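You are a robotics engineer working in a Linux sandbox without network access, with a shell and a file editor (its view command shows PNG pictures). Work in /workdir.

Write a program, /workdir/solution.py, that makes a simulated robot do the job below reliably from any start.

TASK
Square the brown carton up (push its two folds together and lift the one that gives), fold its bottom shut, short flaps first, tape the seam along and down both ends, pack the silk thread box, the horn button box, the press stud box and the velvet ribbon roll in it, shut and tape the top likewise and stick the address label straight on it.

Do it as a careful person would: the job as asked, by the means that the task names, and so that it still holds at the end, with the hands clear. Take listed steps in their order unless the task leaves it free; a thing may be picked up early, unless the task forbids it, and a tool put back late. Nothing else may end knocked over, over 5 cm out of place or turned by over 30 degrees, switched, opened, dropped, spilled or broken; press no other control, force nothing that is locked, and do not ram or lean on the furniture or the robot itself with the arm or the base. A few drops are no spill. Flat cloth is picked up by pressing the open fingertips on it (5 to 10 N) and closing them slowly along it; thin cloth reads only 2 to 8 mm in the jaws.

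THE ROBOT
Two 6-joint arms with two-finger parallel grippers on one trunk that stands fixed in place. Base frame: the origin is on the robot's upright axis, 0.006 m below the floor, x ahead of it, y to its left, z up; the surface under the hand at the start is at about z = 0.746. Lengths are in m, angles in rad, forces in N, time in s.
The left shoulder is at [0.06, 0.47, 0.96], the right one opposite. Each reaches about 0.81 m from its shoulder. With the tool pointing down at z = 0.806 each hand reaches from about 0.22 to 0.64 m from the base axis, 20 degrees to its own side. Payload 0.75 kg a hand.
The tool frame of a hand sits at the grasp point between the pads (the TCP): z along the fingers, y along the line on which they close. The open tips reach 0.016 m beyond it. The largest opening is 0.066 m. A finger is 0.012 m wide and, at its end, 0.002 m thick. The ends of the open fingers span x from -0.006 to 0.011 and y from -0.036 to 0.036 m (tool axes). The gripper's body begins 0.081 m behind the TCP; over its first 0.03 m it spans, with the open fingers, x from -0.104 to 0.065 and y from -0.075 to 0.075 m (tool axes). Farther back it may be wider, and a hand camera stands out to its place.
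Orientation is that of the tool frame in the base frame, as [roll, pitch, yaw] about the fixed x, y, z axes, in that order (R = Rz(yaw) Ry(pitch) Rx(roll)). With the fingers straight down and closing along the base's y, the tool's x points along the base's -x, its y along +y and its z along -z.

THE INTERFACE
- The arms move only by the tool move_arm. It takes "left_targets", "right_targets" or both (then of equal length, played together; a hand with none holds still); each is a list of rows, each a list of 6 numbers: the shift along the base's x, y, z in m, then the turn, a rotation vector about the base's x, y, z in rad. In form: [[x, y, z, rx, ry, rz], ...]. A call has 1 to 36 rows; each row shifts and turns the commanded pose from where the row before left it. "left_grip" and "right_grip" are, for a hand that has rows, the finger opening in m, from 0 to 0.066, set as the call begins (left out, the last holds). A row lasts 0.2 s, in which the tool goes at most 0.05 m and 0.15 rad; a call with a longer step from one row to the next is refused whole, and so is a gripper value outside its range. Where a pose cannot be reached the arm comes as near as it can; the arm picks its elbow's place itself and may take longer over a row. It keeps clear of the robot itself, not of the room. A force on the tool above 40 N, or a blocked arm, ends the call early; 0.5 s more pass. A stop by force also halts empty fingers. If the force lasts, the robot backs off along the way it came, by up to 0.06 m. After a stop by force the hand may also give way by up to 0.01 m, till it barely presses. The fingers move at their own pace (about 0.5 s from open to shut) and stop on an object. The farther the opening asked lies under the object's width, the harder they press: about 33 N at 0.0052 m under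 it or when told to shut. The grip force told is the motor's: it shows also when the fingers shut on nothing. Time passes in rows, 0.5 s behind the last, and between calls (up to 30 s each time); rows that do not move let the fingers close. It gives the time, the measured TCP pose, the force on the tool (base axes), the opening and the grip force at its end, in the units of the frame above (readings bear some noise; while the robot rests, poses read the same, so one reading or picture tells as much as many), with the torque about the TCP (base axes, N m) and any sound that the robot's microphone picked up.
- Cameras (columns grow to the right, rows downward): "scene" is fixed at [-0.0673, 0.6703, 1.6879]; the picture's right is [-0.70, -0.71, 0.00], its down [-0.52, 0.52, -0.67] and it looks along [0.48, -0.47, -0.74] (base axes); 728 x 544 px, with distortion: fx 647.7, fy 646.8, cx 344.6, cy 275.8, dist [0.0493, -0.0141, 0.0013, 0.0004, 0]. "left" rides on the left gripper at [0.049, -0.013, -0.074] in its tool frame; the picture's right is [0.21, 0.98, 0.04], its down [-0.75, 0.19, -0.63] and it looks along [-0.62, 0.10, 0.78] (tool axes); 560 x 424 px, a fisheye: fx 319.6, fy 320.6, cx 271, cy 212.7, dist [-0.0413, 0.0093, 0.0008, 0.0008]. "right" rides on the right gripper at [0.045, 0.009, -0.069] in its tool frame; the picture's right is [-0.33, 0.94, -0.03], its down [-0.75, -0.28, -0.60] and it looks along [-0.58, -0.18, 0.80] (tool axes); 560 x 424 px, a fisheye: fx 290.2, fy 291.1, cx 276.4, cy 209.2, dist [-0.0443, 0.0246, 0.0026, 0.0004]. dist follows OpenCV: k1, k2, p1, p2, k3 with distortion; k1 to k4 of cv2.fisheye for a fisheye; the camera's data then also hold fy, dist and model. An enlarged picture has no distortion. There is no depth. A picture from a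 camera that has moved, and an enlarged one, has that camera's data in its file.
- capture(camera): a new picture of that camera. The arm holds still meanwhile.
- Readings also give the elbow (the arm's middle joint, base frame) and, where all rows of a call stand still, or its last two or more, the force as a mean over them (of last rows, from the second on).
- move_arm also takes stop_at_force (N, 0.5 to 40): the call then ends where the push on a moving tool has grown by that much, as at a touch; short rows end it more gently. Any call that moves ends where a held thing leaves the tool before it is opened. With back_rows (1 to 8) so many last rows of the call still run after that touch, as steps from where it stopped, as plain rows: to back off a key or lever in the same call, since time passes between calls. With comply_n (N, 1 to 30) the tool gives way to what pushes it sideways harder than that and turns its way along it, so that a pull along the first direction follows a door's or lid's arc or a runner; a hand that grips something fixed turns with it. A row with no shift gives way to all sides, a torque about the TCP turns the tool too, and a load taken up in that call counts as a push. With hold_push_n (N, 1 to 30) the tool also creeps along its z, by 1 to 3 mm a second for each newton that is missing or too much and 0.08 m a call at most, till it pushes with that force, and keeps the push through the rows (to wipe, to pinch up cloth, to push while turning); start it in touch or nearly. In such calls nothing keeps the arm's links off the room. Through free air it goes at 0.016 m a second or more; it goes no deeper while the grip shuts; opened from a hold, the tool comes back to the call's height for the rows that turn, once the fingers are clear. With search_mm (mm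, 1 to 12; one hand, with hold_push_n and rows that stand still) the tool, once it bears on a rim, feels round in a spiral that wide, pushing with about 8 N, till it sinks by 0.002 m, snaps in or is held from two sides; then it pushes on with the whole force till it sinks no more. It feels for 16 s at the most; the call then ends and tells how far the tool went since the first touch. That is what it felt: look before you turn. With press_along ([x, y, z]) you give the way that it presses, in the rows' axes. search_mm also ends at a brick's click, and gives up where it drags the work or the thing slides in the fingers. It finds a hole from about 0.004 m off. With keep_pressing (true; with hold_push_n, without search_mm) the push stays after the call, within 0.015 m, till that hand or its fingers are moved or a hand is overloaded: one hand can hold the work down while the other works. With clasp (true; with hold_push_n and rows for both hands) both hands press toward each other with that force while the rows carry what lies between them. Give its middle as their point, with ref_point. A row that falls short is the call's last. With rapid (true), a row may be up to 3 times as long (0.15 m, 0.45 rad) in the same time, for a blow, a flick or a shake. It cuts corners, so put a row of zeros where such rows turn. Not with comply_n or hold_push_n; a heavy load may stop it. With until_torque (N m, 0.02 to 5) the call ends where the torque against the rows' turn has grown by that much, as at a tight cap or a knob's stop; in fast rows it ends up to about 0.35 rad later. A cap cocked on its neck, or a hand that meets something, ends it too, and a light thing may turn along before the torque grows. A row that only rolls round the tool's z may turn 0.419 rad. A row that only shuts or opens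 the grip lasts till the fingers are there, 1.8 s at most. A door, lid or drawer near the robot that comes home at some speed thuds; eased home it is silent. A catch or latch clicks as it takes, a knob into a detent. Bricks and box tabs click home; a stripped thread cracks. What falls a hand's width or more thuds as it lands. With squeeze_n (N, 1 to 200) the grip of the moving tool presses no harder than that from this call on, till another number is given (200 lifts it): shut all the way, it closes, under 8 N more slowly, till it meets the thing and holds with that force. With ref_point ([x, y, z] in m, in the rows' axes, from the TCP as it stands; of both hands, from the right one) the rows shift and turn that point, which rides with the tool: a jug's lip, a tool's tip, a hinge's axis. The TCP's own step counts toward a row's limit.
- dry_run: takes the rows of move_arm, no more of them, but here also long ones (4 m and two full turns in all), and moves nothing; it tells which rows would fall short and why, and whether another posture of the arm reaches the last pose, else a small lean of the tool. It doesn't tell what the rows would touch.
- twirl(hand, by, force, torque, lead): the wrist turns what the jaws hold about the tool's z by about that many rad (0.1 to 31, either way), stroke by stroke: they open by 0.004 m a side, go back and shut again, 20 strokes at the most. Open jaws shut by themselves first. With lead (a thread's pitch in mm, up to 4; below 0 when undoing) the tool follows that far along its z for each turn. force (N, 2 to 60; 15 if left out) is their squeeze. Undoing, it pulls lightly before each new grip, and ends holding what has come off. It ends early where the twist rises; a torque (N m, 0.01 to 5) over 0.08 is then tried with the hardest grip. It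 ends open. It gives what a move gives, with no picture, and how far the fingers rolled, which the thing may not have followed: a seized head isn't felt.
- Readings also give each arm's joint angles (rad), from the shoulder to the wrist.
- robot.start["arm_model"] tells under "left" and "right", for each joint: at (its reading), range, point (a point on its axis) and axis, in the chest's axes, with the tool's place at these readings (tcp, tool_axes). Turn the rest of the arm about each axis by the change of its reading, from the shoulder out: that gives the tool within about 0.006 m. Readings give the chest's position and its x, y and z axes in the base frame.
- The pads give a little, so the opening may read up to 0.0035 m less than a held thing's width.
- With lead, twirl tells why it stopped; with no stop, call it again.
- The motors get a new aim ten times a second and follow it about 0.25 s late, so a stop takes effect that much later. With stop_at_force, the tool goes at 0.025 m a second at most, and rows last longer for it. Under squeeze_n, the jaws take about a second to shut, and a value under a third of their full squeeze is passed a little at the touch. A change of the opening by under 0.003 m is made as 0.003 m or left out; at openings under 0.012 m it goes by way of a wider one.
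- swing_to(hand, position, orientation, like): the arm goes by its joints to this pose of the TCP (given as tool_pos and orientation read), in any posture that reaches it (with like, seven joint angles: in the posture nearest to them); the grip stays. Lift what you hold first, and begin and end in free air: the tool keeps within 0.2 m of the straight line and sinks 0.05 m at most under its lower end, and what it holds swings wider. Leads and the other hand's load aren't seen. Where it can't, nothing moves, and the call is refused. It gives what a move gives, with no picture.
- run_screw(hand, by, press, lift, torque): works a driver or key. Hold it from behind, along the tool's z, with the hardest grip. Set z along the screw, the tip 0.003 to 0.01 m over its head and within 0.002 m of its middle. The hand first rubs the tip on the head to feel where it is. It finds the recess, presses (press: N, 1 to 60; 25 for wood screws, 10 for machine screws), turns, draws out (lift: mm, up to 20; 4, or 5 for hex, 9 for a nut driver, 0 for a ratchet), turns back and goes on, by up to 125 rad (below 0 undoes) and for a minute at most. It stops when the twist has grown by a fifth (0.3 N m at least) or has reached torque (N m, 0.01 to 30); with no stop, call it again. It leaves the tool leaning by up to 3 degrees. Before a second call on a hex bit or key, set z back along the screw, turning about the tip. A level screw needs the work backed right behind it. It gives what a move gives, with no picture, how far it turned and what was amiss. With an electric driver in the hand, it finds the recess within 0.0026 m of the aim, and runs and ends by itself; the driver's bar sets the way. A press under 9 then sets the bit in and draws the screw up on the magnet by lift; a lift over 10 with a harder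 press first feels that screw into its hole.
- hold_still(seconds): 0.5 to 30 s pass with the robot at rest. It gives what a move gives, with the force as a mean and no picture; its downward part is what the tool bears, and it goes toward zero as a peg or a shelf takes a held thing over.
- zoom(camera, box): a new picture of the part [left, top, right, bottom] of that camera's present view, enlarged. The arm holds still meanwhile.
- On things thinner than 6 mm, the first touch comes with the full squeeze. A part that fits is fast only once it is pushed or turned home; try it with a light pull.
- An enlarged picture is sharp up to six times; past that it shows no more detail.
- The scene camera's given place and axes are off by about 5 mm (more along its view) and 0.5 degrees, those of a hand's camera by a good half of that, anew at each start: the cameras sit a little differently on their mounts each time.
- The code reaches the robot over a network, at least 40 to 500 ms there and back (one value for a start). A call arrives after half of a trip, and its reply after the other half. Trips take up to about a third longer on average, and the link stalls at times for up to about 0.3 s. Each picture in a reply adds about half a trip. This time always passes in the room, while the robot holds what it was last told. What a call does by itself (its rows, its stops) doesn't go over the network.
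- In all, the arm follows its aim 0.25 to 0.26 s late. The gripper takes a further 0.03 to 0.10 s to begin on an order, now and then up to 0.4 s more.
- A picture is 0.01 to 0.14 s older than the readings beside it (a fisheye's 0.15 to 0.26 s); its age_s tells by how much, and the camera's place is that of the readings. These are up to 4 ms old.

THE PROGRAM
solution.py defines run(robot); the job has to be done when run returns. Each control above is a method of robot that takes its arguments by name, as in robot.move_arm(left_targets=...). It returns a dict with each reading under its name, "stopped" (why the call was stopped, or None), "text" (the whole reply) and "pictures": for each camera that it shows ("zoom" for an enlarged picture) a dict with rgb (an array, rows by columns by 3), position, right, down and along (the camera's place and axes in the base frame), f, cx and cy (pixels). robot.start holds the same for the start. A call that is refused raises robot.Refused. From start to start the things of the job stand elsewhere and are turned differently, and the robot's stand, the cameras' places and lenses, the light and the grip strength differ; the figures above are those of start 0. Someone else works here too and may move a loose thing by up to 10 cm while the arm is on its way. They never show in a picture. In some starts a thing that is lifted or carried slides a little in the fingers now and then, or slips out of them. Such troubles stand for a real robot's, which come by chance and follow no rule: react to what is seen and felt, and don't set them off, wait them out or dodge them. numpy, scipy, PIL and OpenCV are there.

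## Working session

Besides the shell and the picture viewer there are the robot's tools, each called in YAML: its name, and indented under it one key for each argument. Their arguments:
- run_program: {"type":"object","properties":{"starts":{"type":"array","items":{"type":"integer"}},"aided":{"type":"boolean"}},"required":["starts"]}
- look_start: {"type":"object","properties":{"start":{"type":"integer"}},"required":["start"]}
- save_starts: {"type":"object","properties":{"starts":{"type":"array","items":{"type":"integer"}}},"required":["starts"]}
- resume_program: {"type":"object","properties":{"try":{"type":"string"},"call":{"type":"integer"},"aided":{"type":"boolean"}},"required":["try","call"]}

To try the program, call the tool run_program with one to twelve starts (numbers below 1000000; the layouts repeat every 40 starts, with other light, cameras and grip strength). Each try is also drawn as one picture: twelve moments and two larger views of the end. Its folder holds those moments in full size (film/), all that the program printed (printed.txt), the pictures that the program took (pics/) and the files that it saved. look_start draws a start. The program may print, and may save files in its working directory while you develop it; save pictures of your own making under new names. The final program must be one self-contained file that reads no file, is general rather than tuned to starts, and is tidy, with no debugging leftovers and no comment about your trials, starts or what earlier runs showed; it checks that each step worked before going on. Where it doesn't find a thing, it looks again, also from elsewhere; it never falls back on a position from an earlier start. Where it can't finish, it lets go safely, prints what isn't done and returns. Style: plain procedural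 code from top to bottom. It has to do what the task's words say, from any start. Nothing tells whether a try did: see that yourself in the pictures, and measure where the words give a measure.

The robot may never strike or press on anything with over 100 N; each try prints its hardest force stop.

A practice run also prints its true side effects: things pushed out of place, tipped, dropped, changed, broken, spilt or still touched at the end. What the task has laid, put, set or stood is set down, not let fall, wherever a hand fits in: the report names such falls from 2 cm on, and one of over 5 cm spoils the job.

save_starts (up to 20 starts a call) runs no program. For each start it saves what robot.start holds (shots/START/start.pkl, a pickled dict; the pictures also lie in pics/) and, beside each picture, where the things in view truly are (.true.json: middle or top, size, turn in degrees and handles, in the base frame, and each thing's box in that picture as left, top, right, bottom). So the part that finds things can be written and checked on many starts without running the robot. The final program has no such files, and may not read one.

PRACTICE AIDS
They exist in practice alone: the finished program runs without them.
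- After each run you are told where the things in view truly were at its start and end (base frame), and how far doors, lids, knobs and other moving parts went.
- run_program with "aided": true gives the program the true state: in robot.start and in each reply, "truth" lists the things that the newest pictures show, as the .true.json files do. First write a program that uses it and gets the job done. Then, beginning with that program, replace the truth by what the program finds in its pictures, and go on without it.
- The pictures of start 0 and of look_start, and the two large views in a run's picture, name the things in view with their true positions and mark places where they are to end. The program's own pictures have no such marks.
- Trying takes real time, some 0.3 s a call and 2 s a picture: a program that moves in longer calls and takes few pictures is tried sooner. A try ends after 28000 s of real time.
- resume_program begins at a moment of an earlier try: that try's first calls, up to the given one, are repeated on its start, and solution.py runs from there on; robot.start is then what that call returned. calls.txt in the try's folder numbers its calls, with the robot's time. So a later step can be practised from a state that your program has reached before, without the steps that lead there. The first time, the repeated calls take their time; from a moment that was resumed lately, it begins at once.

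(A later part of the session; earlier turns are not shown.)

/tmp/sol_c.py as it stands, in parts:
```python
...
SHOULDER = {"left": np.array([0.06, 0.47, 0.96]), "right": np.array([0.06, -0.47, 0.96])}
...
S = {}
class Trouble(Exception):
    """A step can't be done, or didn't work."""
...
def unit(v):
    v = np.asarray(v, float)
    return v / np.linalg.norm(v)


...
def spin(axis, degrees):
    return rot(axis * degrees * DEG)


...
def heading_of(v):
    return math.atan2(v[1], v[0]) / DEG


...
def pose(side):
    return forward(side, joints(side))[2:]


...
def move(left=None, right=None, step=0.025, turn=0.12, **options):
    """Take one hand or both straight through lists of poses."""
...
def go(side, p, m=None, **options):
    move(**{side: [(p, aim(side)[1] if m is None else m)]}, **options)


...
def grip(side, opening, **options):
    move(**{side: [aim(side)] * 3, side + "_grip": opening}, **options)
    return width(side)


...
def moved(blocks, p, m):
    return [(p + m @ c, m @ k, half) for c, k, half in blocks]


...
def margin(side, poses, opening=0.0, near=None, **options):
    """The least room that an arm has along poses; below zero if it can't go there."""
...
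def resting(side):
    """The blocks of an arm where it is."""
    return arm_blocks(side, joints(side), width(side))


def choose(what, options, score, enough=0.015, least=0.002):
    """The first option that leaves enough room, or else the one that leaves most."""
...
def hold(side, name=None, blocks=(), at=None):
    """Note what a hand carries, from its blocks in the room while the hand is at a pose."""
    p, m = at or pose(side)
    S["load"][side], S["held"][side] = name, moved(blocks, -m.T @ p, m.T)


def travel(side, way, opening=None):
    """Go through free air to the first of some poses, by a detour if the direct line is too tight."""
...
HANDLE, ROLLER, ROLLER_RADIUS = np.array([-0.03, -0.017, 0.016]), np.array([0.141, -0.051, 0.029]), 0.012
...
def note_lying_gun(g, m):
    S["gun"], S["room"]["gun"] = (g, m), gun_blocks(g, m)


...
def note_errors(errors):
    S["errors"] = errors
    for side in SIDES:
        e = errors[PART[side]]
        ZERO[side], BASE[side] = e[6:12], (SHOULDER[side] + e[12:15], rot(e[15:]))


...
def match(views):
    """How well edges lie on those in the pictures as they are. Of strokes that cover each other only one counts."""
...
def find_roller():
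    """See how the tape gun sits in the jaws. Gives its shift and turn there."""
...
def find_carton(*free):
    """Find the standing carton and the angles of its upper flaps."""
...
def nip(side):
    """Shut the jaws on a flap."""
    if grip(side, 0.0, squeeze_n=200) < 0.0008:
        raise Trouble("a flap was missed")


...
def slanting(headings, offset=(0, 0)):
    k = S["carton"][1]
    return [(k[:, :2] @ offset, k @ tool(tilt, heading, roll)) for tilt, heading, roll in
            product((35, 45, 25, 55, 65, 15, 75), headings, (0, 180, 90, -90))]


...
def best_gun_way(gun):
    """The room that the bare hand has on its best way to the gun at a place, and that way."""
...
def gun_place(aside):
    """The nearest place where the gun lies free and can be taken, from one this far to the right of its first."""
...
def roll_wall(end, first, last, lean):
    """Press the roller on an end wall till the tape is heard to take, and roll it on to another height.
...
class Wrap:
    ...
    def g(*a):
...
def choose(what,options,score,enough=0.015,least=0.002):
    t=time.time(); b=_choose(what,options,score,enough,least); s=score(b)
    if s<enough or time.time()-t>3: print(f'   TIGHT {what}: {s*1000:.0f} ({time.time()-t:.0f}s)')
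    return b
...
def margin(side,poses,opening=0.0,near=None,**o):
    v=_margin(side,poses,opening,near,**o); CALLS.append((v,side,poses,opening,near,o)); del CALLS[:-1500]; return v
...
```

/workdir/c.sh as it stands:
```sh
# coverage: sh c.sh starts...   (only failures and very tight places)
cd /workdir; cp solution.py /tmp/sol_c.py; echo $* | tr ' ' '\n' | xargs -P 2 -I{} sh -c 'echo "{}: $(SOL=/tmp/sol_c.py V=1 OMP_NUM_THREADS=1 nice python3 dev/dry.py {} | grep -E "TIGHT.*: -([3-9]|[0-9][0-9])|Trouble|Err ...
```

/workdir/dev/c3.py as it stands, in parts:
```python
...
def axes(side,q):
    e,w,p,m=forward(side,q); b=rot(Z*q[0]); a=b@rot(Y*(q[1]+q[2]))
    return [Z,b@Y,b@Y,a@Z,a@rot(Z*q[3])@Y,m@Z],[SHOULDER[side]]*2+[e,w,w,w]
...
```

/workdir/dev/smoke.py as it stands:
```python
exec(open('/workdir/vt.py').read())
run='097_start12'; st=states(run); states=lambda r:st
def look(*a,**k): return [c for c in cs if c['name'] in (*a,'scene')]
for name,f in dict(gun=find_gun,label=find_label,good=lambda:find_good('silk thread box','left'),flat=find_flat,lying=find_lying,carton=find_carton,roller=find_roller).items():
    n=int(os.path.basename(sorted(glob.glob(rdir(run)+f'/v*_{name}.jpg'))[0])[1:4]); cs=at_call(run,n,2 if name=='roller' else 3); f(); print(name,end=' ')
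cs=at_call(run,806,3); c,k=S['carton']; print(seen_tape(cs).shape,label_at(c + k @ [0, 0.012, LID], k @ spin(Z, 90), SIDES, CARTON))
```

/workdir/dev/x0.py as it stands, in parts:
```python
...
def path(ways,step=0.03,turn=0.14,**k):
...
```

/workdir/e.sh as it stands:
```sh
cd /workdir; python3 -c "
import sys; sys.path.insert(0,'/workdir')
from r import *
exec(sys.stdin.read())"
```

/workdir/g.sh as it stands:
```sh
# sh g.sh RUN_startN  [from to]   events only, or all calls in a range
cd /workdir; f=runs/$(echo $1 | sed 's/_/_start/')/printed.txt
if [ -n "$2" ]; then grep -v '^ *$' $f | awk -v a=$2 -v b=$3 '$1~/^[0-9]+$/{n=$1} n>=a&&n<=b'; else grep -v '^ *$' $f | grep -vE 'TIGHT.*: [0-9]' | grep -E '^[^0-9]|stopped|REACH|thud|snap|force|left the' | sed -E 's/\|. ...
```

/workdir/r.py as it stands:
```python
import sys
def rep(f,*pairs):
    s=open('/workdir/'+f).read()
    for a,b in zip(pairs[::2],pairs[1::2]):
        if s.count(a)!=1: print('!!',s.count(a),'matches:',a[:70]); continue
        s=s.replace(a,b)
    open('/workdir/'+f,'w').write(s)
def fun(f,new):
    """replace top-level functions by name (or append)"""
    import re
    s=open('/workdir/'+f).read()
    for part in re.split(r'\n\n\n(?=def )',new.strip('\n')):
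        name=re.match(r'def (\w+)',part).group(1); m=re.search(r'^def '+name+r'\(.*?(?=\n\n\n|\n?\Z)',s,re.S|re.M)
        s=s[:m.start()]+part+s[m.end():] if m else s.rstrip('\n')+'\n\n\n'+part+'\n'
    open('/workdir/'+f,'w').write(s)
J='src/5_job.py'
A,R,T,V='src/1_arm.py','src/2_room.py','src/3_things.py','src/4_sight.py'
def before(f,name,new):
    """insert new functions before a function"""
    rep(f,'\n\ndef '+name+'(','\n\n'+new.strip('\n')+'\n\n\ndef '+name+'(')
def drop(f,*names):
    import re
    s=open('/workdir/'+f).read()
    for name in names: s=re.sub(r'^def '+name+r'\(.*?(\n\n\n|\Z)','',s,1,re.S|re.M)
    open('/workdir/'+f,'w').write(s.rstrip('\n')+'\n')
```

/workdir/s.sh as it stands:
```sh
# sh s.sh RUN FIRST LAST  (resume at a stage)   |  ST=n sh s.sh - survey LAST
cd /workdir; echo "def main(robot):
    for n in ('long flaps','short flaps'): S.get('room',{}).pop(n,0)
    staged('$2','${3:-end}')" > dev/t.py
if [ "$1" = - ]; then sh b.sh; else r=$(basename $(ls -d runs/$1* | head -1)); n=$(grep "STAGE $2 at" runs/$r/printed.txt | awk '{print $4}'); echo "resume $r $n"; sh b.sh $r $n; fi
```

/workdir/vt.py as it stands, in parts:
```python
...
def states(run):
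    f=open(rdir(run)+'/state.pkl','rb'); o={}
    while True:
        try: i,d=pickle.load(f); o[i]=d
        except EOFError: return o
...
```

```bash
cd /workdir && sh e.sh <<'EOF'
rep(J,'roll_wall(-end, -48, -8, 0)','roll_wall(-end, -48 if S["packed"] else -42, -8, 0)',
 'product((0.03, 0.06, 0.08), slanting((-90, -110, -70, -130)))), 0.0, resting("right"), 7)','product((0.03, 0.06, 0.08), slanting((-90, -110, -70, -130)))), 0.0, resting("right"), 12)',
 '''    nip("right")
    go("right", *pinching[2])
''','''    nip("right")
    go("right", *pinching[2])
    with suppress(Trouble):
        find_carton()
    if (S["carton"][0] - c) @ k[:, 1] > 0.012:
        raise Trouble("the carton has slid away from the pinch")
''',
 '''    raising = choose("raise the tape gun", (raising_way(way[-1], lift) for lift in (0.05, 0.1, 0.15, 0.2)),
                     lambda poses: margin("right", poses[6:], 0.022, beside=resting("left")))
''','''    raising = raising_way(S["gun"], way[-1])
''')
fun(J,'''
def raising_way(place, at):
    """The poses in which the gun is tipped up on its nose, lifted and swung round. Held level, it would swivel in the jaws."""
    (g, k), (p, m) = place, at
    handy = SHOULDER["right"] + unit((p - SHOULDER["right"]) * [1, 1, 0]) * 0.37
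    way = []
    for part in np.linspace(0, 1, 7)[1:]:
        tipped = spin(Z, 24 * part) @ spin(k[:, 1], 66 * part) @ m
        hanging = max(np.abs(axes[2]) @ half - c[2] for c, axes, half in moved(S["held"]["right"], np.zeros(3), tipped))
        way.append((np.r_[(p + (handy - p) * part)[:2], g[2] + hanging + 0.01], tipped))
    p, m = way[-1]
    swings = ([(p + Z * lift, spin(Z, turn) @ m) for turn in np.linspace(0, 130, 7)] for lift in (0.05, 0.1, 0.15, 0.2))
    return way + choose("swing the tape gun", swings, lambda poses: margin("right", poses, 0.022, beside=resting("left")))


def put_gun_back(aside):
    """Lay the gun down, nose first, about this far to the right of its first place."""
    place = gun_place(aside)
    way = best_gun_way(place)[1]
    travel("right", raising_way(place, way[-1])[::-1])
    with suppress(Trouble):
        find_roller()
    lowering = raising_way(place, way[-1])[::-1]
    (p, m), (roller, axes) = way[-1], S["roller"]
    move(right=lowering[:8], step=0.012)
    move(right=[*lowering[8:], (p - m @ (roller + axes @ (HANDLE - ROLLER)), m)], step=0.006, turn=0.035)
    grip("right", 0.05)
    hold("right")
    note_lying_gun(*place)
    move(right=way[3::-1])
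''')
EOF
C=140 sh g.sh 101_9 | sed -n '/STAGE silk/,/STAGE horn/p'; C=200 sh g.sh 101_9 | sed -n '/STAGE seal2/,/STAGE tidy/p'
```

```text
STAGE silk at 477
 carton q0.61/971 [0,0] 1 at [-2,-1] -1 sh 0 fl -28 -24 -33 -34 
 good q0.73/86 silk [0,-2,1] 0 [-1,-1,0] t 0 
 good q0.71/136 silk [-1,0,1] 0 [-1,-1,0] t 0 
Trouble: the silk thread box can't be found
 good q0.63/179 silk [-1,0,0] 0 [-2,-1,-1] t 0 
 carton q0.67/621 [0,0] 1 at [-2,-1] -1 sh 0 fl -30(-26) -23 -33 -35 
 good q0.83/72 silk [0,-1,1] 0 [0,0,0] t 0 
 good q0.64/147 silk [-1,0,0] 1 [0,-1,0] t 0 
 carton q0.45/814 [0,-1] 1 at [-1,-2] -1 sh 0 fl -28 -26 -33 -34 
STAGE horn at 584
STAGE seal2 at 738
 carton q0.59/931 [0,0] 1 at [-2,0] -2 sh 0 fl -28 -23 -33 -35 
Trouble: stopped in row 7 (right hand): the force on the tool passed its limit at 49 N (the readings are from after the stop); the commanded pose is now the measured one
748 L[348 -109 878] e[0 0 0] F[5 -11 2] R[442 -241 917] e[0 0 0] F[-3 0 0] stopped in row 7 (right hand): the force on the tool passed its limit at 49 N (the readings are from after the stop); the com
 carton q0.56/912 [0,-2] 2 at [-29,24] -6 sh 0 fl -28 33 -33 -10 
 carton q0.56/988 [0,0] 1 at [-3,0] -1 sh -1 fl -27 34 -33 -11 
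 carton q0.62/948 [0,-1] 2 at [-3,0] 0 sh -1 fl -27 59 -34 64 
 carton q0.67/584 [0,-1] 1 at [8,3] 2 sh 0 fl 88 92 89 92? 
 gun q0.80/127 [0,0,0] 0 
 roller q0.78/55 [-2,0,-1] [5,-3,0] slip [0,-5,-1] 
861 R[258 24 906] e[-10 6 -1] 2d F[-4 1 -1] g22.7 heard: rip, snap, rip 
864 R[501 -283 1078] e[-2 2 -8] F[-8 -2 -7] g22.0 heard: snap 
 roller q0.82/56 [0,1,0] [0,0,2] slip [0,-16,-1] 
 carton q0.49/798 [0,0] 1 at [7,5] 3 sh 0 fl 90 90 90 90 
 tape - - - 39 39 42 69 68 68 69 69 68 69 69 70 33 32 
 tape 28 27 25 39 39 42 49 46 45 45 44 42 40 38 36 35 33 
STAGE tidy at 890
```

```bash
cd /workdir && C=190 sh g.sh 101_9 744 750; echo; C=130 sh g.sh 101_9 492 545 | head -40; ls runs/101_start9/v5[0-6]*
```

```text
745 R[474 -300 947] e[0 0 1] F[-10 -1 -2] 
746 L[306 -49 941] e[-2 1 -5] F[0 2 1] 
747 L[306 -49 875] e[-2 0 1] F[1 -3 3] R[477 -304 869] e[3 -4 5] F[4 -2 6] | W91 c[444,-113,795] y-56 BT=-31 FT=-26 LT=-18 RT=-68 
Trouble: stopped in row 7 (right hand): the force on the tool passed its limit at 49 N (the readings are from after the stop); the commanded pose is now the measured one
748 L[348 -109 878] e[0 0 0] F[5 -11 2] R[442 -241 917] e[0 0 0] F[-3 0 0] stopped in row 7 (right hand): the force on the tool passed its limit at 49 N (the readings are from after the stop
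750 R[443 -242 917] e[0 -1 0] F[-2 0 1] | W91 c[444,-107,795] y-55 BT=-31 FT=-26 LT=60 RT=-4 

492 L[340 151 759] e[0 3 -3] F[2 -3 9] g46.8 
493 L[341 150 830] e[1 2 -2] F[1 1 -5] g46.8 
494 L[301 11 815] e[1 -1 0] F[-4 9 0] g46.8 
495 L[300 11 764] e[-1 0 1] F[1 0 6] g46.8 
496 L[299 11 764] e[-1 0 1] F[0 0 0] g58.7 
497 L[295 11 834] e[0 0 0] F[-1 0 -5] g58.7 
499 R[300 14 831] e[0 -1 0] F[-6 -14 -1] g65.9 
 good q0.71/136 silk [-1,0,1] 0 [-1,-1,0] t 0 
504 R[301 17 832] e[0 1 0] F[-6 -15 -1] g65.9 
505 R[300 15 792] e[-1 -1 0] F[1 2 3] g65.9 
506 R[302 9 763] e[1 -2 0] F[0 2 2] g65.9 
507 R[302 8 762] e[1 -2 -1] F[-2 -2 2] 
508 R[302 8 762] e[1 -2 -1] F[-1 -2 2] g65.9 
509 R[303 17 835] e[2 1 3] F[0 0 -4] g65.9 
510 R[302 17 836] e[1 1 4] F[0 0 -4] g65.9 
515 R[237 -114 917] e[2 5 4] F[-1 1 3] g65.9 
520 R[345 -171 956] e[0 1 2] F[-7 -4 -2] g65.9 
525 R[87 -79 998] e[0 1 2] F[1 1 -5] g65.9 
Trouble: the silk thread box can't be found
531 R[87 -79 998] e[0 1 2] F[2 1 -5] g65.9 
533 L[242 117 1199] e[0 -1 1] F[0 -2 -3] g65.9 
538 L[338 235 914] e[-1 -3 1] F[5 -6 0] g65.9 
 good q0.63/179 silk [-1,0,0] 0 [-2,-1,-1] t 0 
543 R[240 -308 1082] e[0 1 0] F[4 4 3] g65.9 
 carton q0.67/621 [0,0] 1 at [-2,-1] -1 sh 0 fl -30(-26) -23 -33 -35 
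runs/101_start9/v503_good.jpg
runs/101_start9/v529_good.jpg
runs/101_start9/v542_good.jpg
runs/101_start9/v547_carton.jpg
runs/101_start9/v553_good.jpg
runs/101_start9/v568_good.jpg
```

```bash
cd /workdir && cat > /tmp/t1.py <<'EOF'
exec(open('/workdir/vt.py').read())
import re
for run in sorted(glob.glob('/workdir/runs/10[01]_start*')):
    txt=open(run+'/printed.txt').read(); m=re.search(r'STAGE seal2 at (\d+)',txt)
    if not m: continue
    st=states(os.path.basename(run)); a=int(m[1])
    n=next(int(l.split()[0]) for l in txt[m.end():].split('\n') if re.match(r'\d+ L\[.*R\[',l))
    S.update(st[n-1]); before=S['T']['brown carton right top flap']['now'],S['T']['brown carton left top flap']['now']
    S.update(st[n]); note_errors(S['errors']); c,k=S['carton']; o=os.path.basename(run)+f' {n}'
    for side,i,b in(('right',3,before[0]),('left',1,before[1])):
        p,m=pose(side); z=m[:,2]@k; x=m[:,0]@k
        o+=f" | {np.round((p-c)@k*1000).astype(int)} tilt{math.degrees(math.acos(-z[2])):.0f} h{heading_of(z):.0f} xz{x[2]:.1f} seen{S['flaps'][i]:.0f} {b:.0f}>{S['T'][f'brown carton {side} top flap']['now']:.0f}"
    print(o)
EOF
python3 /tmp/t1.py
```

```text
100_start1 575 | [   0 -155   71] tilt34 h89 xz-0.6 seen-35 -35>-35 | [ -2 150  77] tilt35 h-90 xz-0.6 seen-27 -27>-20
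100_start2 548 | [   0 -155   73] tilt35 h89 xz-0.6 seen-33 -32>-38 | [ -2 150  79] tilt35 h-90 xz-0.6 seen-25 -26>-19
100_start3 607 | [  -1 -156   71] tilt35 h90 xz-0.6 seen-32 -32>-32 | [  0 150  77] tilt35 h-90 xz-0.6 seen-27 -27>-27
100_start6 568 | [   0 -155   69] tilt35 h90 xz-0.6 seen-35 -33>-33 | [ -1 151  76] tilt35 h-90 xz-0.6 seen-27 -28>-28
100_start7 549 | [   0 -154   75] tilt34 h89 xz-0.6 seen-31 -33>-56 | [ -1 150  78] tilt35 h-90 xz-0.6 seen-25 -25>-18
101_start10 554 | [  -2 -154   73] tilt35 h90 xz-0.6 seen-33 -33>-33 | [  2 149  81] tilt35 h-89 xz-0.6 seen-25 -25>-25
101_start15 659 | [   1 -155   79] tilt34 h89 xz-0.6 seen-31 -33>-64 | [ -1 150  77] tilt34 h-90 xz-0.6 seen-26 -25>-20
101_start5 567 | [   1 -155   68] tilt35 h90 xz-0.6 seen-35 -34>-34 | [ -2 151  78] tilt35 h-91 xz-0.6 seen-25 -25>-19
101_start9 747 | [   0 -157   75] tilt34 h89 xz-0.6 seen-35 -33>-68 | [ -1 149  81] tilt35 h-90 xz-0.6 seen-23 -25>-18
```

```bash
cd /workdir && sh e.sh <<'EOF'
rep(J,'''        points.append(hinge + axes @ [math.copysign(0.005, goal), 0, np.interp(abs(angle), [20, 80], [0.06, reach])] + offset)''',
'''        radius = np.interp(angle * np.sign(goal), [-55, -35, 20, 80], [0.072, 0.06, 0.06, reach])
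        points.append(hinge + axes @ [0.005 * np.sign(goal), 0, radius] + offset)''')
EOF
python3 dev/smoke.py; ST=12 sh s.sh - survey end | tail -5; SW=-6 sh c.sh 0 1 2 3 4 5 6 7 8 9 10 11 12 13 14 15 16 17 18 19
```

```text
gun label good flat lying carton roller (17,) 0.01581221324861088
END 417 1142
0: 
1: [seal1] DRAG gun [30,-1,0] 16; 
2: 
3: 
4: 
5: 
6: [horn] move the right hand: -5; [velvet] move the right hand: -8; 
7: 
8: 
9: 
10: 
11: 
12: [seal1] DRAG gun [15,-30,0] 16; [tidy] DRAG gun [-15,30,0] -16; 
13: 
14: [press] move the right hand: -5; 
15: 
16: 
17: 
18: 
19: 
```

run_program:
  starts: [0,8,11,14,16,17,18,19]
  aided: true

```text
start 0: the program ran to its end; ended at 1951 s after 778 calls; force stops 0; side effects: none; picture: runs/102_start0/film.png
truly, at the start (base frame, m): brown carton middle [0.551, -0.187, 0.76], turned -87.0 degrees; silk thread box middle [0.355, -0.164, 0.775], turned 58.0 degrees; brown carton inside top [0.507, -0.189, 0.836], turned -87.0 degrees; horn button box middle [0.329, 0.082, 0.774], turned -88.0 degrees; press stud box middle [0.527, 0.143, 0.772], turned -30.0 degrees; velvet ribbon roll middle [0.408, -0.018, 0.772], turned 62.0 degrees; address label middle [0.551, 0.016, 0.833], turned -90.0 degrees; brown carton back bottom flap middle [0.472, -0.342, 0.769], turned to 0.0 degrees (shut 90.0, open 0.0); black project board middle [0.469, -0.283, 0.752], turned -90.0 degrees; brown carton front bottom flap middle [0.462, -0.192, 0.76], turned to 0.0 degrees (shut 90.0, open 0.0); brown carton back wall middle [0.56, -0.336, 0.769], turned to 178.0 degrees (shut 90.0, open 0.0); brown carton left bottom flap middle [0.464, -0.162, 0.766], turned to 0.0 degrees (shut 90.0, open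 0.0); brown carton left wall middle [0.549, -0.156, 0.766], turned to 2.0 degrees (shut 90.0, open 0.0); brown carton back top flap middle [0.649, -0.331, 0.769], turned to 0.0 degrees (shut 90.0, open 0.0); red tape gun middle [0.476, -0.604, 0.787], turned 10.0 degrees; brown carton front top flap middle [0.64, -0.181, 0.76], turned to 0.0 degrees (shut 90.0, open 0.0)
truly, at the end (base frame, m): brown carton middle [0.475, -0.121, 0.81], turned -54.0 degrees; address label middle [0.402, -0.149, 0.863], turned -144.0 degrees; brown carton back top flap middle [0.381, -0.188, 0.861], turned to 90.3 degrees (shut 90.0, open 0.0); brown carton back wall middle [0.349, -0.21, 0.81], turned to 89.8 degrees (shut 90.0, open 0.0); brown carton right top flap middle [0.452, -0.221, 0.857], turned to 90.0 degrees (shut 90.0, open 0.0); brown carton left top flap middle [0.372, -0.11, 0.857], turned to 90.0 degrees (shut 90.0, open 0.0); brown carton front top flap middle [0.444, -0.143, 0.861], turned to 90.3 degrees (shut 90.0, open 0.0); brown carton right wall middle [0.474, -0.252, 0.81], turned to 90.2 degrees (shut 90.0, open 0.0); brown carton left wall middle [0.35, -0.079, 0.81], turned to 90.2 degrees (shut 90.0, open 0.0); black project board middle [0.469, -0.283, 0.752], turned -90.0 degrees; brown carton front bottom flap middle [0.444, -0.143, 0.76], turned to 90.0 degrees (shut 90.0, open 0.0)
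truly, parts that move: brown carton back bottom flap turns from 90 (shut) to 0 (open) degrees: 0 at the start, -1.7 to 90.3 on the way, 90 at the end; brown carton front bottom flap turns from 90 (shut) to 0 (open) degrees: 0 at the start, 0 to 90.3 on the way, 90 at the end; brown carton back wall turns from 90 (shut) to 0 (open) degrees: 178 at the start, 45 to 178 on the way, 89.8 at the end; brown carton left bottom flap turns from 90 (shut) to 0 (open) degrees: 0 at the start, 0 to 141.7 on the way, 89.7 at the end; brown carton left wall turns from 90 (shut) to 0 (open) degrees: 2 at the start, 2 to 135 on the way, 90.2 at the end; brown carton back top flap turns from 90 (shut) to 0 (open) degrees: 0 at the start, -64.3 to 90.3 on the way, 90.3 at the end; brown carton front top flap turns from 90 (shut) to 0 (open) degrees: 0 at the start, -55.9 to 90.3 on the way, 90.3 at the end; brown carton left top flap turns from 90 (shut) to 0 (open) degrees: 0 at the start, -45.5 to 138.9 on the way, 90 at the end

start 8: the program ran to its end; ended at 1702 s after 810 calls; force stops 0; side effects: none; picture: runs/102_start8/film.png
truly, at the start (base frame, m): brown carton middle [0.48, -0.12, 0.761], turned -76.0 degrees; silk thread box middle [0.327, 0.023, 0.775], turned 99.0 degrees; brown carton inside top [0.437, -0.131, 0.838], turned -76.0 degrees; horn button box middle [0.332, 0.153, 0.774], turned 88.0 degrees; press stud box middle [0.424, 0.152, 0.772], turned 61.0 degrees; velvet ribbon roll middle [0.431, 0.022, 0.772], turned 29.0 degrees; address label middle [0.527, 0.11, 0.834], turned -83.0 degrees; brown carton front bottom flap middle [0.394, -0.142, 0.761], turned to 0.0 degrees (shut 90.0, open 0.0); brown carton left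 bottom flap middle [0.391, -0.111, 0.768], turned to 0.0 degrees (shut 90.0, open 0.0); brown carton back bottom flap middle [0.43, -0.287, 0.77], turned to 0.0 degrees (shut 90.0, open 0.0); black project board middle [0.485, -0.198, 0.753], turned -83.0 degrees; brown carton left wall middle [0.473, -0.091, 0.768], turned to 2.0 degrees (shut 90.0, open 0.0); brown carton right bottom flap middle [0.441, -0.315, 0.764], turned to -0.0 degrees (shut 90.0, open 0.0); brown carton back wall middle [0.516, -0.266, 0.77], turned to 178.0 degrees (shut 90.0, open 0.0); brown carton right wall middle [0.523, -0.295, 0.764], turned to 2.0 degrees (shut 90.0, open 0.0); label feeder middle [0.553, 0.113, 0.797], turned -83.0 degrees
truly, at the end (base frame, m): brown carton middle [0.482, -0.122, 0.812], turned -53.0 degrees; address label middle [0.409, -0.151, 0.864], turned -144.0 degrees; brown carton back top flap middle [0.39, -0.191, 0.862], turned to 90.2 degrees (shut 90.0, open 0.0); brown carton back wall middle [0.359, -0.214, 0.812], turned to 90.3 degrees (shut 90.0, open 0.0); brown carton right top flap middle [0.461, -0.223, 0.858], turned to 90.0 degrees (shut 90.0, open 0.0); brown carton left top flap middle [0.38, -0.113, 0.858], turned to 90.0 degrees (shut 90.0, open 0.0); brown carton front top flap middle [0.451, -0.145, 0.862], turned to 90.3 degrees (shut 90.0, open 0.0); brown carton right wall middle [0.484, -0.254, 0.812], turned to 89.7 degrees (shut 90.0, open 0.0); brown carton left wall middle [0.357, -0.082, 0.812], turned to 89.7 degrees (shut 90.0, open 0.0); black project board middle [0.485, -0.198, 0.753], turned -83.0 degrees
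truly, parts that move: brown carton front bottom flap turns from 90 (shut) to 0 (open) degrees: 0 at the start, 0 to 90.3 on the way, 90 at the end; brown carton left bottom flap turns from 90 (shut) to 0 (open) degrees: 0 at the start, 0 to 139.9 on the way, 89.7 at the end; brown carton back bottom flap turns from 90 (shut) to 0 (open) degrees: 0 at the start, -1.7 to 90.3 on the way, 90 at the end; brown carton left wall turns from 90 (shut) to 0 (open) degrees: 2 at the start, 2 to 135 on the way, 89.7 at the end; brown carton right bottom flap turns from 90 (shut) to 0 (open) degrees: -0 at the start, -0 to 105.8 on the way, 89.7 at the end; brown carton back wall turns from 90 (shut) to 0 (open) degrees: 178 at the start, 45 to 178 on the way, 90.3 at the end; brown carton right wall turns from 90 (shut) to 0 (open) degrees: 2 at the start, 2 to 135 on the way, 89.7 at the end; brown carton left top flap turns from 90 (shut) to 0 (open) degrees: 0 at the start, -49.4 to 137.8 on the way, 90 at the end

start 11: the program ran to its end; ended at 1040 s after 485 calls; force stops 0; side effects: none; picture: runs/102_start11/film.png
truly, at the start (base frame, m): brown carton middle [0.49, -0.23, 0.754], turned -93.0 degrees; silk thread box middle [0.4, -0.07, 0.768], turned 95.0 degrees; brown carton inside top [0.445, -0.228, 0.831], turned -93.0 degrees; horn button box middle [0.366, 0.032, 0.767], turned -133.0 degrees; press stud box middle [0.514, 0.115, 0.765], turned -155.0 degrees; velvet ribbon roll middle [0.438, 0.015, 0.766], turned 25.0 degrees; address label middle [0.575, -0.009, 0.827], turned -93.0 degrees; brown carton back bottom flap middle [0.395, -0.376, 0.763], turned to 0.0 degrees (shut 90.0, open 0.0); brown carton front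 bottom flap middle [0.401, -0.226, 0.754], turned to 0.0 degrees (shut 90.0, open 0.0); brown carton left bottom flap middle [0.406, -0.196, 0.76], turned to 0.0 degrees (shut 90.0, open 0.0); brown carton back wall middle [0.483, -0.38, 0.763], turned to 178.0 degrees (shut 90.0, open 0.0); black project board middle [0.482, -0.305, 0.746], turned -93.0 degrees; brown carton left wall middle [0.491, -0.2, 0.76], turned to 2.0 degrees (shut 90.0, open 0.0); brown carton back top flap middle [0.572, -0.384, 0.763], turned to 0.0 degrees (shut 90.0, open 0.0); brown carton left top flap middle [0.576, -0.204, 0.76], turned to 0.0 degrees (shut 90.0, open 0.0); brown carton front top flap middle [0.579, -0.234, 0.754], turned to 0.0 degrees (shut 90.0, open 0.0)
truly, at the end (base frame, m): brown carton middle [0.354, -0.224, 0.879], turned -53.0 degrees; silk thread box middle [0.355, 0.188, 0.756], turned 180.0 degrees; brown carton inside top [0.416, -0.178, 0.923], turned -53.0 degrees; horn button box middle [0.366, 0.033, 0.767], turned -133.0 degrees; press stud box middle [0.514, 0.115, 0.765], turned -155.0 degrees; velvet ribbon roll middle [0.439, 0.015, 0.766], turned 25.0 degrees; address label middle [0.575, -0.009, 0.827], turned -93.0 degrees; brown carton left bottom flap middle [0.375, -0.125, 0.927], turned to 87.9 degrees (shut 90.0, open 0.0); brown carton left wall middle [0.353, -0.094, 0.879], turned to 89.0 degrees (shut 90.0, open 0.0); brown carton front bottom flap middle [0.379, -0.206, 0.952], turned to 53.2 degrees (shut 90.0, open 0.0); brown carton back bottom flap middle [0.455, -0.152, 0.953], turned to 52.4 degrees (shut 90.0, open 0.0); brown carton left top flap middle [0.353, -0.094, 0.794], turned to -0.0 degrees (shut 90.0, open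 0.0); brown carton back wall middle [0.479, -0.134, 0.879], turned to 91.0 degrees (shut 90.0, open 0.0); brown carton right bottom flap middle [0.458, -0.234, 0.927], turned to 87.9 degrees (shut 90.0, open 0.0); brown carton front top flap middle [0.355, -0.224, 0.79], turned to 1.4 degrees (shut 90.0, open 0.0); brown carton back top flap middle [0.479, -0.134, 0.79], turned to -0.4 degrees (shut 90.0, open 0.0)
truly, parts that move: brown carton back bottom flap turns from 90 (shut) to 0 (open) degrees: 0 at the start, -1.7 to 90.3 on the way, 52.4 at the end; brown carton front bottom flap turns from 90 (shut) to 0 (open) degrees: 0 at the start, 0 to 90.3 on the way, 53.2 at the end; brown carton left bottom flap turns from 90 (shut) to 0 (open) degrees: 0 at the start, 0 to 139.5 on the way, 87.9 at the end; brown carton back wall turns from 90 (shut) to 0 (open) degrees: 178 at the start, 45 to 178 on the way, 91 at the end; brown carton left wall turns from 90 (shut) to 0 (open) degrees: 2 at the start, 2 to 135 on the way, 89 at the end; brown carton back top flap turns from 90 (shut) to 0 (open) degrees: 0 at the start, -1.6 to 1.6 on the way, -0.4 at the end; brown carton left top flap turns from 90 (shut) to 0 (open) degrees: 0 at the start, 0 to 0 on the way, -0 at the end; brown carton front top flap turns from 90 (shut) to 0 (open) degrees: 0 at the start, -1.1 to 5.1 on the way, 1.4 at the end

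start 14: the program ran to its end; ended at 2057 s after 791 calls; force stops 0; side effects: none; picture: runs/102_start14/film.png
truly, at the start (base frame, m): silk thread box middle [0.341, -0.077, 0.765], turned 92.0 degrees; brown carton inside top [0.447, -0.253, 0.827], turned -95.0 degrees; horn button box middle [0.379, 0.084, 0.764], turned 149.0 degrees; press stud box middle [0.493, 0.05, 0.762], turned 102.0 degrees; velvet ribbon roll middle [0.467, -0.043, 0.763], turned 80.0 degrees; address label middle [0.587, -0.04, 0.823], turned -95.0 degrees; brown carton back bottom flap middle [0.389, -0.398, 0.759], turned to 0.0 degrees (shut 90.0, open 0.0); brown carton back wall middle [0.477, -0.406, 0.759], turned to 178.0 degrees (shut 90.0, open 0.0); black project board middle [0.479, -0.331, 0.742], turned -95.0 degrees; brown carton front bottom flap middle [0.403, -0.248, 0.75], turned to 0.0 degrees (shut 90.0, open 0.0); brown carton back top flap middle [0.566, -0.414, 0.759], turned to 0.0 degrees (shut 90.0, open 0.0); brown carton left bottom flap middle [0.409, -0.219, 0.756], turned to 0.0 degrees (shut 90.0, open 0.0); brown carton left wall middle [0.494, -0.227, 0.756], turned to 2.0 degrees (shut 90.0, open 0.0); brown carton front top flap middle [0.58, -0.265, 0.75], turned to 0.0 degrees (shut 90.0, open 0.0); red tape gun middle [0.458, -0.651, 0.777], turned 5.0 degrees; brown carton left top flap middle [0.579, -0.235, 0.756], turned to 0.0 degrees (shut 90.0, open 0.0)
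truly, at the end (base frame, m): brown carton middle [0.471, -0.124, 0.8], turned -56.0 degrees; address label middle [0.399, -0.154, 0.853], turned -146.0 degrees; brown carton back top flap middle [0.374, -0.188, 0.851], turned to 90.2 degrees (shut 90.0, open 0.0); brown carton back wall middle [0.342, -0.209, 0.8], turned to 89.7 degrees (shut 90.0, open 0.0); brown carton right top flap middle [0.445, -0.224, 0.847], turned to 90.0 degrees (shut 90.0, open 0.0); brown carton left top flap middle [0.368, -0.11, 0.847], turned to 90.0 degrees (shut 90.0, open 0.0); brown carton front top flap middle [0.439, -0.146, 0.851], turned to 90.3 degrees (shut 90.0, open 0.0); brown carton right wall middle [0.466, -0.256, 0.8], turned to 90.3 degrees (shut 90.0, open 0.0); brown carton left wall middle [0.347, -0.078, 0.8], turned to 90.3 degrees (shut 90.0, open 0.0); black project board middle [0.479, -0.331, 0.742], turned -95.0 degrees
truly, parts that move: brown carton back bottom flap turns from 90 (shut) to 0 (open) degrees: 0 at the start, -1.9 to 90.3 on the way, 90 at the end; brown carton back wall turns from 90 (shut) to 0 (open) degrees: 178 at the start, 45 to 178 on the way, 89.7 at the end; brown carton front bottom flap turns from 90 (shut) to 0 (open) degrees: 0 at the start, -0.4 to 90.3 on the way, 90 at the end; brown carton back top flap turns from 90 (shut) to 0 (open) degrees: 0 at the start, -56.3 to 90.3 on the way, 90.2 at the end; brown carton left bottom flap turns from 90 (shut) to 0 (open) degrees: 0 at the start, 0 to 139 on the way, 89.7 at the end; brown carton left wall turns from 90 (shut) to 0 (open) degrees: 2 at the start, 2 to 135 on the way, 90.3 at the end; brown carton front top flap turns from 90 (shut) to 0 (open) degrees: 0 at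 the start, -55.6 to 90.3 on the way, 90.3 at the end; brown carton left top flap turns from 90 (shut) to 0 (open) degrees: 0 at the start, -46.6 to 138.9 on the way, 90 at the end

start 16: the program ran to its end; ended at 1700 s after 768 calls; force stops 0; side effects: swift arm a tipped; swift cross on the floor; picture: runs/102_start16/film.png
truly, at the start (base frame, m): brown carton middle [0.482, -0.061, 0.744], turned -88.0 degrees; silk thread box middle [0.341, 0.125, 0.759], turned 92.0 degrees; brown carton inside top [0.438, -0.063, 0.82], turned -88.0 degrees; horn button box middle [0.408, 0.234, 0.758], turned -67.0 degrees; press stud box middle [0.323, 0.015, 0.756], turned 76.0 degrees; velvet ribbon roll middle [0.433, 0.089, 0.756], turned -91.0 degrees; address label middle [0.55, 0.166, 0.817], turned -88.0 degrees; brown carton left bottom flap middle [0.396, -0.034, 0.75], turned to 0.0 degrees (shut 90.0, open 0.0); brown carton front bottom flap middle [0.393, -0.064, 0.744], turned to 0.0 degrees (shut 90.0, open 0.0); label feeder middle [0.576, 0.167, 0.779], turned -88.0 degrees; brown carton back bottom flap middle [0.398, -0.214, 0.753], turned to 0.0 degrees (shut 90.0, open 0.0); brown carton left wall middle [0.481, -0.031, 0.75], turned to 2.0 degrees (shut 90.0, open 0.0); brown carton back wall middle [0.487, -0.211, 0.753], turned to 178.0 degrees (shut 90.0, open 0.0); black project board middle [0.479, -0.136, 0.736], turned -88.0 degrees; brown carton left top flap middle [0.566, -0.028, 0.75], turned to 0.0 degrees (shut 90.0, open 0.0); brown carton front top flap middle [0.571, -0.058, 0.744], turned to 0.0 degrees (shut 90.0, open 0.0)
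truly, at the end (base frame, m): brown carton middle [0.451, -0.133, 0.794], turned -55.0 degrees; address label middle [0.372, -0.16, 0.847], turned -145.0 degrees; brown carton back top flap middle [0.356, -0.199, 0.845], turned to 90.2 degrees (shut 90.0, open 0.0); brown carton back wall middle [0.325, -0.221, 0.794], turned to 89.8 degrees (shut 90.0, open 0.0); brown carton right top flap middle [0.428, -0.233, 0.841], turned to 90.0 degrees (shut 90.0, open 0.0); brown carton left top flap middle [0.348, -0.121, 0.841], turned to 90.0 degrees (shut 90.0, open 0.0); brown carton front top flap middle [0.42, -0.155, 0.845], turned to 90.3 degrees (shut 90.0, open 0.0); brown carton right wall middle [0.45, -0.264, 0.794], turned to 90.2 degrees (shut 90.0, open 0.0); brown carton left wall middle [0.326, -0.09, 0.794], turned to 90.2 degrees (shut 90.0, open 0.0); brown carton left bottom flap middle [0.348, -0.121, 0.747], turned to 89.7 degrees (shut 90.0, open 0.0); brown carton front bottom flap middle [0.42, -0.155, 0.744], turned to 90.0 degrees (shut 90.0, open 0.0)
truly, parts that move: brown carton left bottom flap turns from 90 (shut) to 0 (open) degrees: 0 at the start, 0 to 142.2 on the way, 89.7 at the end; brown carton front bottom flap turns from 90 (shut) to 0 (open) degrees: 0 at the start, -1.2 to 90.3 on the way, 90 at the end; brown carton back bottom flap turns from 90 (shut) to 0 (open) degrees: 0 at the start, -2.8 to 90.3 on the way, 90 at the end; brown carton left wall turns from 90 (shut) to 0 (open) degrees: 2 at the start, 2 to 135 on the way, 90.2 at the end; brown carton back wall turns from 90 (shut) to 0 (open) degrees: 178 at the start, 45 to 178 on the way, 89.8 at the end; brown carton left top flap turns from 90 (shut) to 0 (open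) degrees: 0 at the start, -45.7 to 138.4 on the way, 90 at the end; brown carton front top flap turns from 90 (shut) to 0 (open) degrees: 0 at the start, -56 to 90.3 on the way, 90.3 at the end; brown carton back top flap turns from 90 (shut) to 0 (open) degrees: 0 at the start, -56.9 to 90.3 on the way, 90.2 at the end

start 17: the program ran to its end; ended at 410 s after 219 calls; force stops 0; side effects: none; picture: runs/102_start17/film.png
truly, at the start (base frame, m): brown carton middle [0.491, -0.031, 0.758], turned -76.0 degrees; silk thread box middle [0.345, 0.094, 0.772], turned 175.0 degrees; brown carton inside top [0.447, -0.042, 0.835], turned -76.0 degrees; horn button box middle [0.269, 0.252, 0.771], turned 115.0 degrees; press stud box middle [0.453, 0.297, 0.769], turned -150.0 degrees; velvet ribbon roll middle [0.421, 0.15, 0.771], turned -91.0 degrees; address label middle [0.508, 0.206, 0.832], turned -76.0 degrees; label feeder middle [0.533, 0.212, 0.794], turned -76.0 degrees; brown carton left bottom flap middle [0.401, -0.023, 0.765], turned to 0.0 degrees (shut 90.0, open 0.0); brown carton front bottom flap middle [0.405, -0.053, 0.758], turned to 0.0 degrees (shut 90.0, open 0.0); brown carton back bottom flap middle [0.442, -0.198, 0.767], turned to 0.0 degrees (shut 90.0, open 0.0); brown carton left wall middle [0.483, -0.002, 0.765], turned to 2.0 degrees (shut 90.0, open 0.0); black project board middle [0.504, -0.105, 0.75], turned -76.0 degrees; brown carton back wall middle [0.528, -0.176, 0.767], turned to 178.0 degrees (shut 90.0, open 0.0); brown carton left top flap middle [0.565, 0.019, 0.765], turned to 0.0 degrees (shut 90.0, open 0.0); brown carton front top flap middle [0.577, -0.009, 0.758], turned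 to 0.0 degrees (shut 90.0, open 0.0)
truly, at the end (base frame, m): brown carton middle [0.417, -0.021, 0.758], turned -79.0 degrees; silk thread box middle [0.291, 0.146, 0.772], turned -90.0 degrees; horn button box middle [0.269, 0.252, 0.771], turned 115.0 degrees; press stud box middle [0.453, 0.297, 0.769], turned -150.0 degrees; velvet ribbon roll middle [0.421, 0.15, 0.771], turned -91.0 degrees; address label middle [0.508, 0.206, 0.832], turned -76.0 degrees; brown carton right bottom flap middle [0.353, -0.14, 0.835], turned to -0.0 degrees (shut 90.0, open 0.0); brown carton back bottom flap middle [0.329, -0.033, 0.912], turned to 0.0 degrees (shut 90.0, open 0.0); brown carton right wall middle [0.437, -0.124, 0.835], turned to 91.9 degrees (shut 90.0, open 0.0); brown carton back wall middle [0.416, -0.016, 0.912], turned to 88.1 degrees (shut 90.0, open 0.0); brown carton left bottom flap middle [0.313, 0.07, 0.835], turned to 0.0 degrees (shut 90.0, open 0.0); brown carton left wall middle [0.396, 0.086, 0.835], turned to 91.9 degrees (shut 90.0, open 0.0); brown carton back top flap middle [0.503, 0.001, 0.912], turned to 0.0 degrees (shut 90.0, open 0.0); brown carton right top flap middle [0.52, -0.108, 0.835], turned to -0.0 degrees (shut 90.0, open 0.0); brown carton front bottom flap middle [0.33, -0.038, 0.758], turned to 0.0 degrees (shut 90.0, open 0.0)
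truly, parts that move: brown carton left bottom flap turns from 90 (shut) to 0 (open) degrees: 0 at the start, 0 to 0 on the way, 0 at the end; brown carton front bottom flap turns from 90 (shut) to 0 (open) degrees: 0 at the start, 0 to 0 on the way, 0 at the end; brown carton back bottom flap turns from 90 (shut) to 0 (open) degrees: 0 at the start, 0 to 0 on the way, 0 at the end; brown carton left wall turns from 90 (shut) to 0 (open) degrees: 2 at the start, 2 to 135 on the way, 91.9 at the end; brown carton back wall turns from 90 (shut) to 0 (open) degrees: 178 at the start, 45 to 178 on the way, 88.1 at the end; brown carton left top flap turns from 90 (shut) to 0 (open) degrees: 0 at the start, 0 to 0 on the way, 0 at the end; brown carton front top flap turns from 90 (shut) to 0 (open) degrees: 0 at the start, 0 to 0 on the way, 0 at the end; brown carton back top flap turns from 90 (shut) to 0 (open) degrees: 0 at the start, 0 to 0 on the way, 0 at the end

start 18: the program ran to its end; ended at 1543 s after 716 calls; force stops 0; side effects: none; picture: runs/102_start18/film.png
truly, at the start (base frame, m): brown carton middle [0.456, -0.148, 0.754], turned -90.0 degrees; silk thread box middle [0.321, 0.037, 0.769], turned 91.0 degrees; brown carton inside top [0.412, -0.148, 0.83], turned -90.0 degrees; horn button box middle [0.31, 0.147, 0.768], turned -80.0 degrees; press stud box middle [0.404, 0.154, 0.766], turned -102.0 degrees; velvet ribbon roll middle [0.429, 0.048, 0.765], turned 74.0 degrees; address label middle [0.53, 0.076, 0.827], turned -89.0 degrees; brown carton left bottom flap middle [0.371, -0.118, 0.76], turned to 0.0 degrees (shut 90.0, open 0.0); brown carton front bottom flap middle [0.368, -0.148, 0.754],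 turned to 0.0 degrees (shut 90.0, open 0.0); brown carton left wall middle [0.456, -0.118, 0.76], turned to 2.0 degrees (shut 90.0, open 0.0); brown carton back bottom flap middle [0.368, -0.298, 0.763], turned to 0.0 degrees (shut 90.0, open 0.0); black project board middle [0.456, -0.226, 0.746], turned -89.0 degrees; brown carton back wall middle [0.457, -0.298, 0.763], turned to 178.0 degrees (shut 90.0, open 0.0); brown carton left top flap middle [0.541, -0.118, 0.76], turned to 0.0 degrees (shut 90.0, open 0.0); brown carton front top flap middle [0.545, -0.148, 0.754], turned to 0.0 degrees (shut 90.0, open 0.0); brown carton back top flap middle [0.545, -0.298, 0.763], turned to 0.0 degrees (shut 90.0, open 0.0)
truly, at the end (base frame, m): brown carton middle [0.472, -0.133, 0.804], turned -53.0 degrees; address label middle [0.399, -0.166, 0.857], turned -143.0 degrees; brown carton back top flap middle [0.379, -0.202, 0.855], turned to 90.3 degrees (shut 90.0, open 0.0); brown carton back wall middle [0.349, -0.225, 0.804], turned to 89.8 degrees (shut 90.0, open 0.0); brown carton right top flap middle [0.452, -0.234, 0.851], turned to 90.0 degrees (shut 90.0, open 0.0); brown carton left top flap middle [0.369, -0.125, 0.851], turned to 90.0 degrees (shut 90.0, open 0.0); brown carton front top flap middle [0.441, -0.156, 0.855], turned to 90.3 degrees (shut 90.0, open 0.0); brown carton right wall middle [0.474, -0.265, 0.804], turned to 90.2 degrees (shut 90.0, open 0.0); brown carton left wall middle [0.346, -0.094, 0.804], turned to 90.2 degrees (shut 90.0, open 0.0); black project board middle [0.456, -0.226, 0.746], turned -89.0 degrees
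truly, parts that move: brown carton left bottom flap turns from 90 (shut) to 0 (open) degrees: 0 at the start, 0 to 138.3 on the way, 89.7 at the end; brown carton front bottom flap turns from 90 (shut) to 0 (open) degrees: 0 at the start, -0.7 to 90.3 on the way, 90 at the end; brown carton left wall turns from 90 (shut) to 0 (open) degrees: 2 at the start, 2 to 135 on the way, 90.2 at the end; brown carton back bottom flap turns from 90 (shut) to 0 (open) degrees: 0 at the start, -1.9 to 90.3 on the way, 90 at the end; brown carton back wall turns from 90 (shut) to 0 (open) degrees: 178 at the start, 45 to 178 on the way, 89.8 at the end; brown carton left top flap turns from 90 (shut) to 0 (open) degrees: 0 at the start, -46.9 to 138.3 on the way, 90 at the end; brown carton front top flap turns from 90 (shut) to 0 (open) degrees: 0 at the start, -55.2 to 90.3 on the way, 90.3 at the end; brown carton back top flap turns from 90 (shut) to 0 (open) degrees: 0 at the start, -56.2 to 90.3 on the way, 90.3 at the end

start 19: the program ran to its end; ended at 1295 s after 594 calls; force stops 0; side effects: none; picture: runs/102_start19/film.png
truly, at the start (base frame, m): brown carton middle [0.446, -0.049, 0.747], turned -77.0 degrees; silk thread box middle [0.261, 0.136, 0.76], turned 118.0 degrees; brown carton inside top [0.403, -0.059, 0.824], turned -77.0 degrees; horn button box middle [0.254, 0.245, 0.759], turned 117.0 degrees; press stud box middle [0.332, 0.254, 0.758], turned 47.0 degrees; velvet ribbon roll middle [0.368, 0.079, 0.759], turned -14.0 degrees; address label middle [0.47, 0.187, 0.82], turned -77.0 degrees; label feeder middle [0.496, 0.193, 0.783], turned -77.0 degrees; brown carton left bottom flap middle [0.357, -0.038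, 0.753], turned to 0.0 degrees (shut 90.0, open 0.0); brown carton front bottom flap middle [0.36, -0.069, 0.747], turned to 0.0 degrees (shut 90.0, open 0.0); brown carton left wall middle [0.44, -0.02, 0.753], turned to 2.0 degrees (shut 90.0, open 0.0); brown carton back bottom flap middle [0.393, -0.215, 0.756], turned to 0.0 degrees (shut 90.0, open 0.0); black project board middle [0.458, -0.123, 0.739], turned -77.0 degrees; brown carton right bottom flap middle [0.403, -0.243, 0.75], turned to -0.0 degrees (shut 90.0, open 0.0); brown carton back wall middle [0.479, -0.195, 0.756], turned to 178.0 degrees (shut 90.0, open 0.0); brown carton left top flap middle [0.523, -0.001, 0.753], turned to 0.0 degrees (shut 90.0, open 0.0)
truly, at the end (base frame, m): brown carton middle [0.451, -0.137, 0.798], turned -55.0 degrees; silk thread box middle [0.389, -0.121, 0.768], turned 125.0 degrees; brown carton inside top [0.388, -0.18, 0.753], turned -55.0 degrees; horn button box middle [0.329, -0.166, 0.767], turned -55.0 degrees; press stud box middle [0.377, -0.233, 0.765], turned 122.0 degrees; velvet ribbon roll middle [0.398, 0.192, 0.759], turned -47.0 degrees; address label middle [0.47, 0.187, 0.82], turned -77.0 degrees; label feeder middle [0.496, 0.193, 0.783], turned -77.0 degrees; brown carton left top flap middle [0.318, -0.079, 0.879], turned to -25.1 degrees (shut 90.0, open 0.0); brown carton back top flap middle [0.308, -0.235, 0.881], turned to -31.0 degrees (shut 90.0, open 0.0); brown carton left wall middle [0.327, -0.092, 0.798], turned to 90.0 degrees (shut 90.0, open 0.0); brown carton left bottom flap middle [0.348, -0.124, 0.751], turned to 89.8 degrees (shut 90.0, open 0.0); brown carton front top flap middle [0.467, -0.126, 0.881], turned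 to -30.5 degrees (shut 90.0, open 0.0); brown carton right top flap middle [0.459, -0.285, 0.877], turned to -31.7 degrees (shut 90.0, open 0.0); black project board middle [0.458, -0.123, 0.739], turned -77.0 degrees; brown carton back wall middle [0.324, -0.224, 0.798], turned to 90.0 degrees (shut 90.0, open 0.0)
truly, parts that move: brown carton left bottom flap turns from 90 (shut) to 0 (open) degrees: 0 at the start, 0 to 141.4 on the way, 89.8 at the end; brown carton front bottom flap turns from 90 (shut) to 0 (open) degrees: 0 at the start, 0 to 90.4 on the way, 90.1 at the end; brown carton left wall turns from 90 (shut) to 0 (open) degrees: 2 at the start, 2 to 135 on the way, 90 at the end; brown carton back bottom flap turns from 90 (shut) to 0 (open) degrees: 0 at the start, -2.3 to 90.3 on the way, 90.1 at the end; brown carton right bottom flap turns from 90 (shut) to 0 (open) degrees: -0 at the start, -0 to 104.6 on the way, 89.8 at the end; brown carton back wall turns from 90 (shut) to 0 (open) degrees: 178 at the start, 45 to 178 on the way, 90 at the end; brown carton left top flap turns from 90 (shut) to 0 (open) degrees: 0 at the start, -46.8 to 0 on the way, -25.1 at the end; brown carton front top flap turns from 90 (shut) to 0 (open) degrees: 0 at the start, -55.3 to 5.2 on the way, -30.5 at the end
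```

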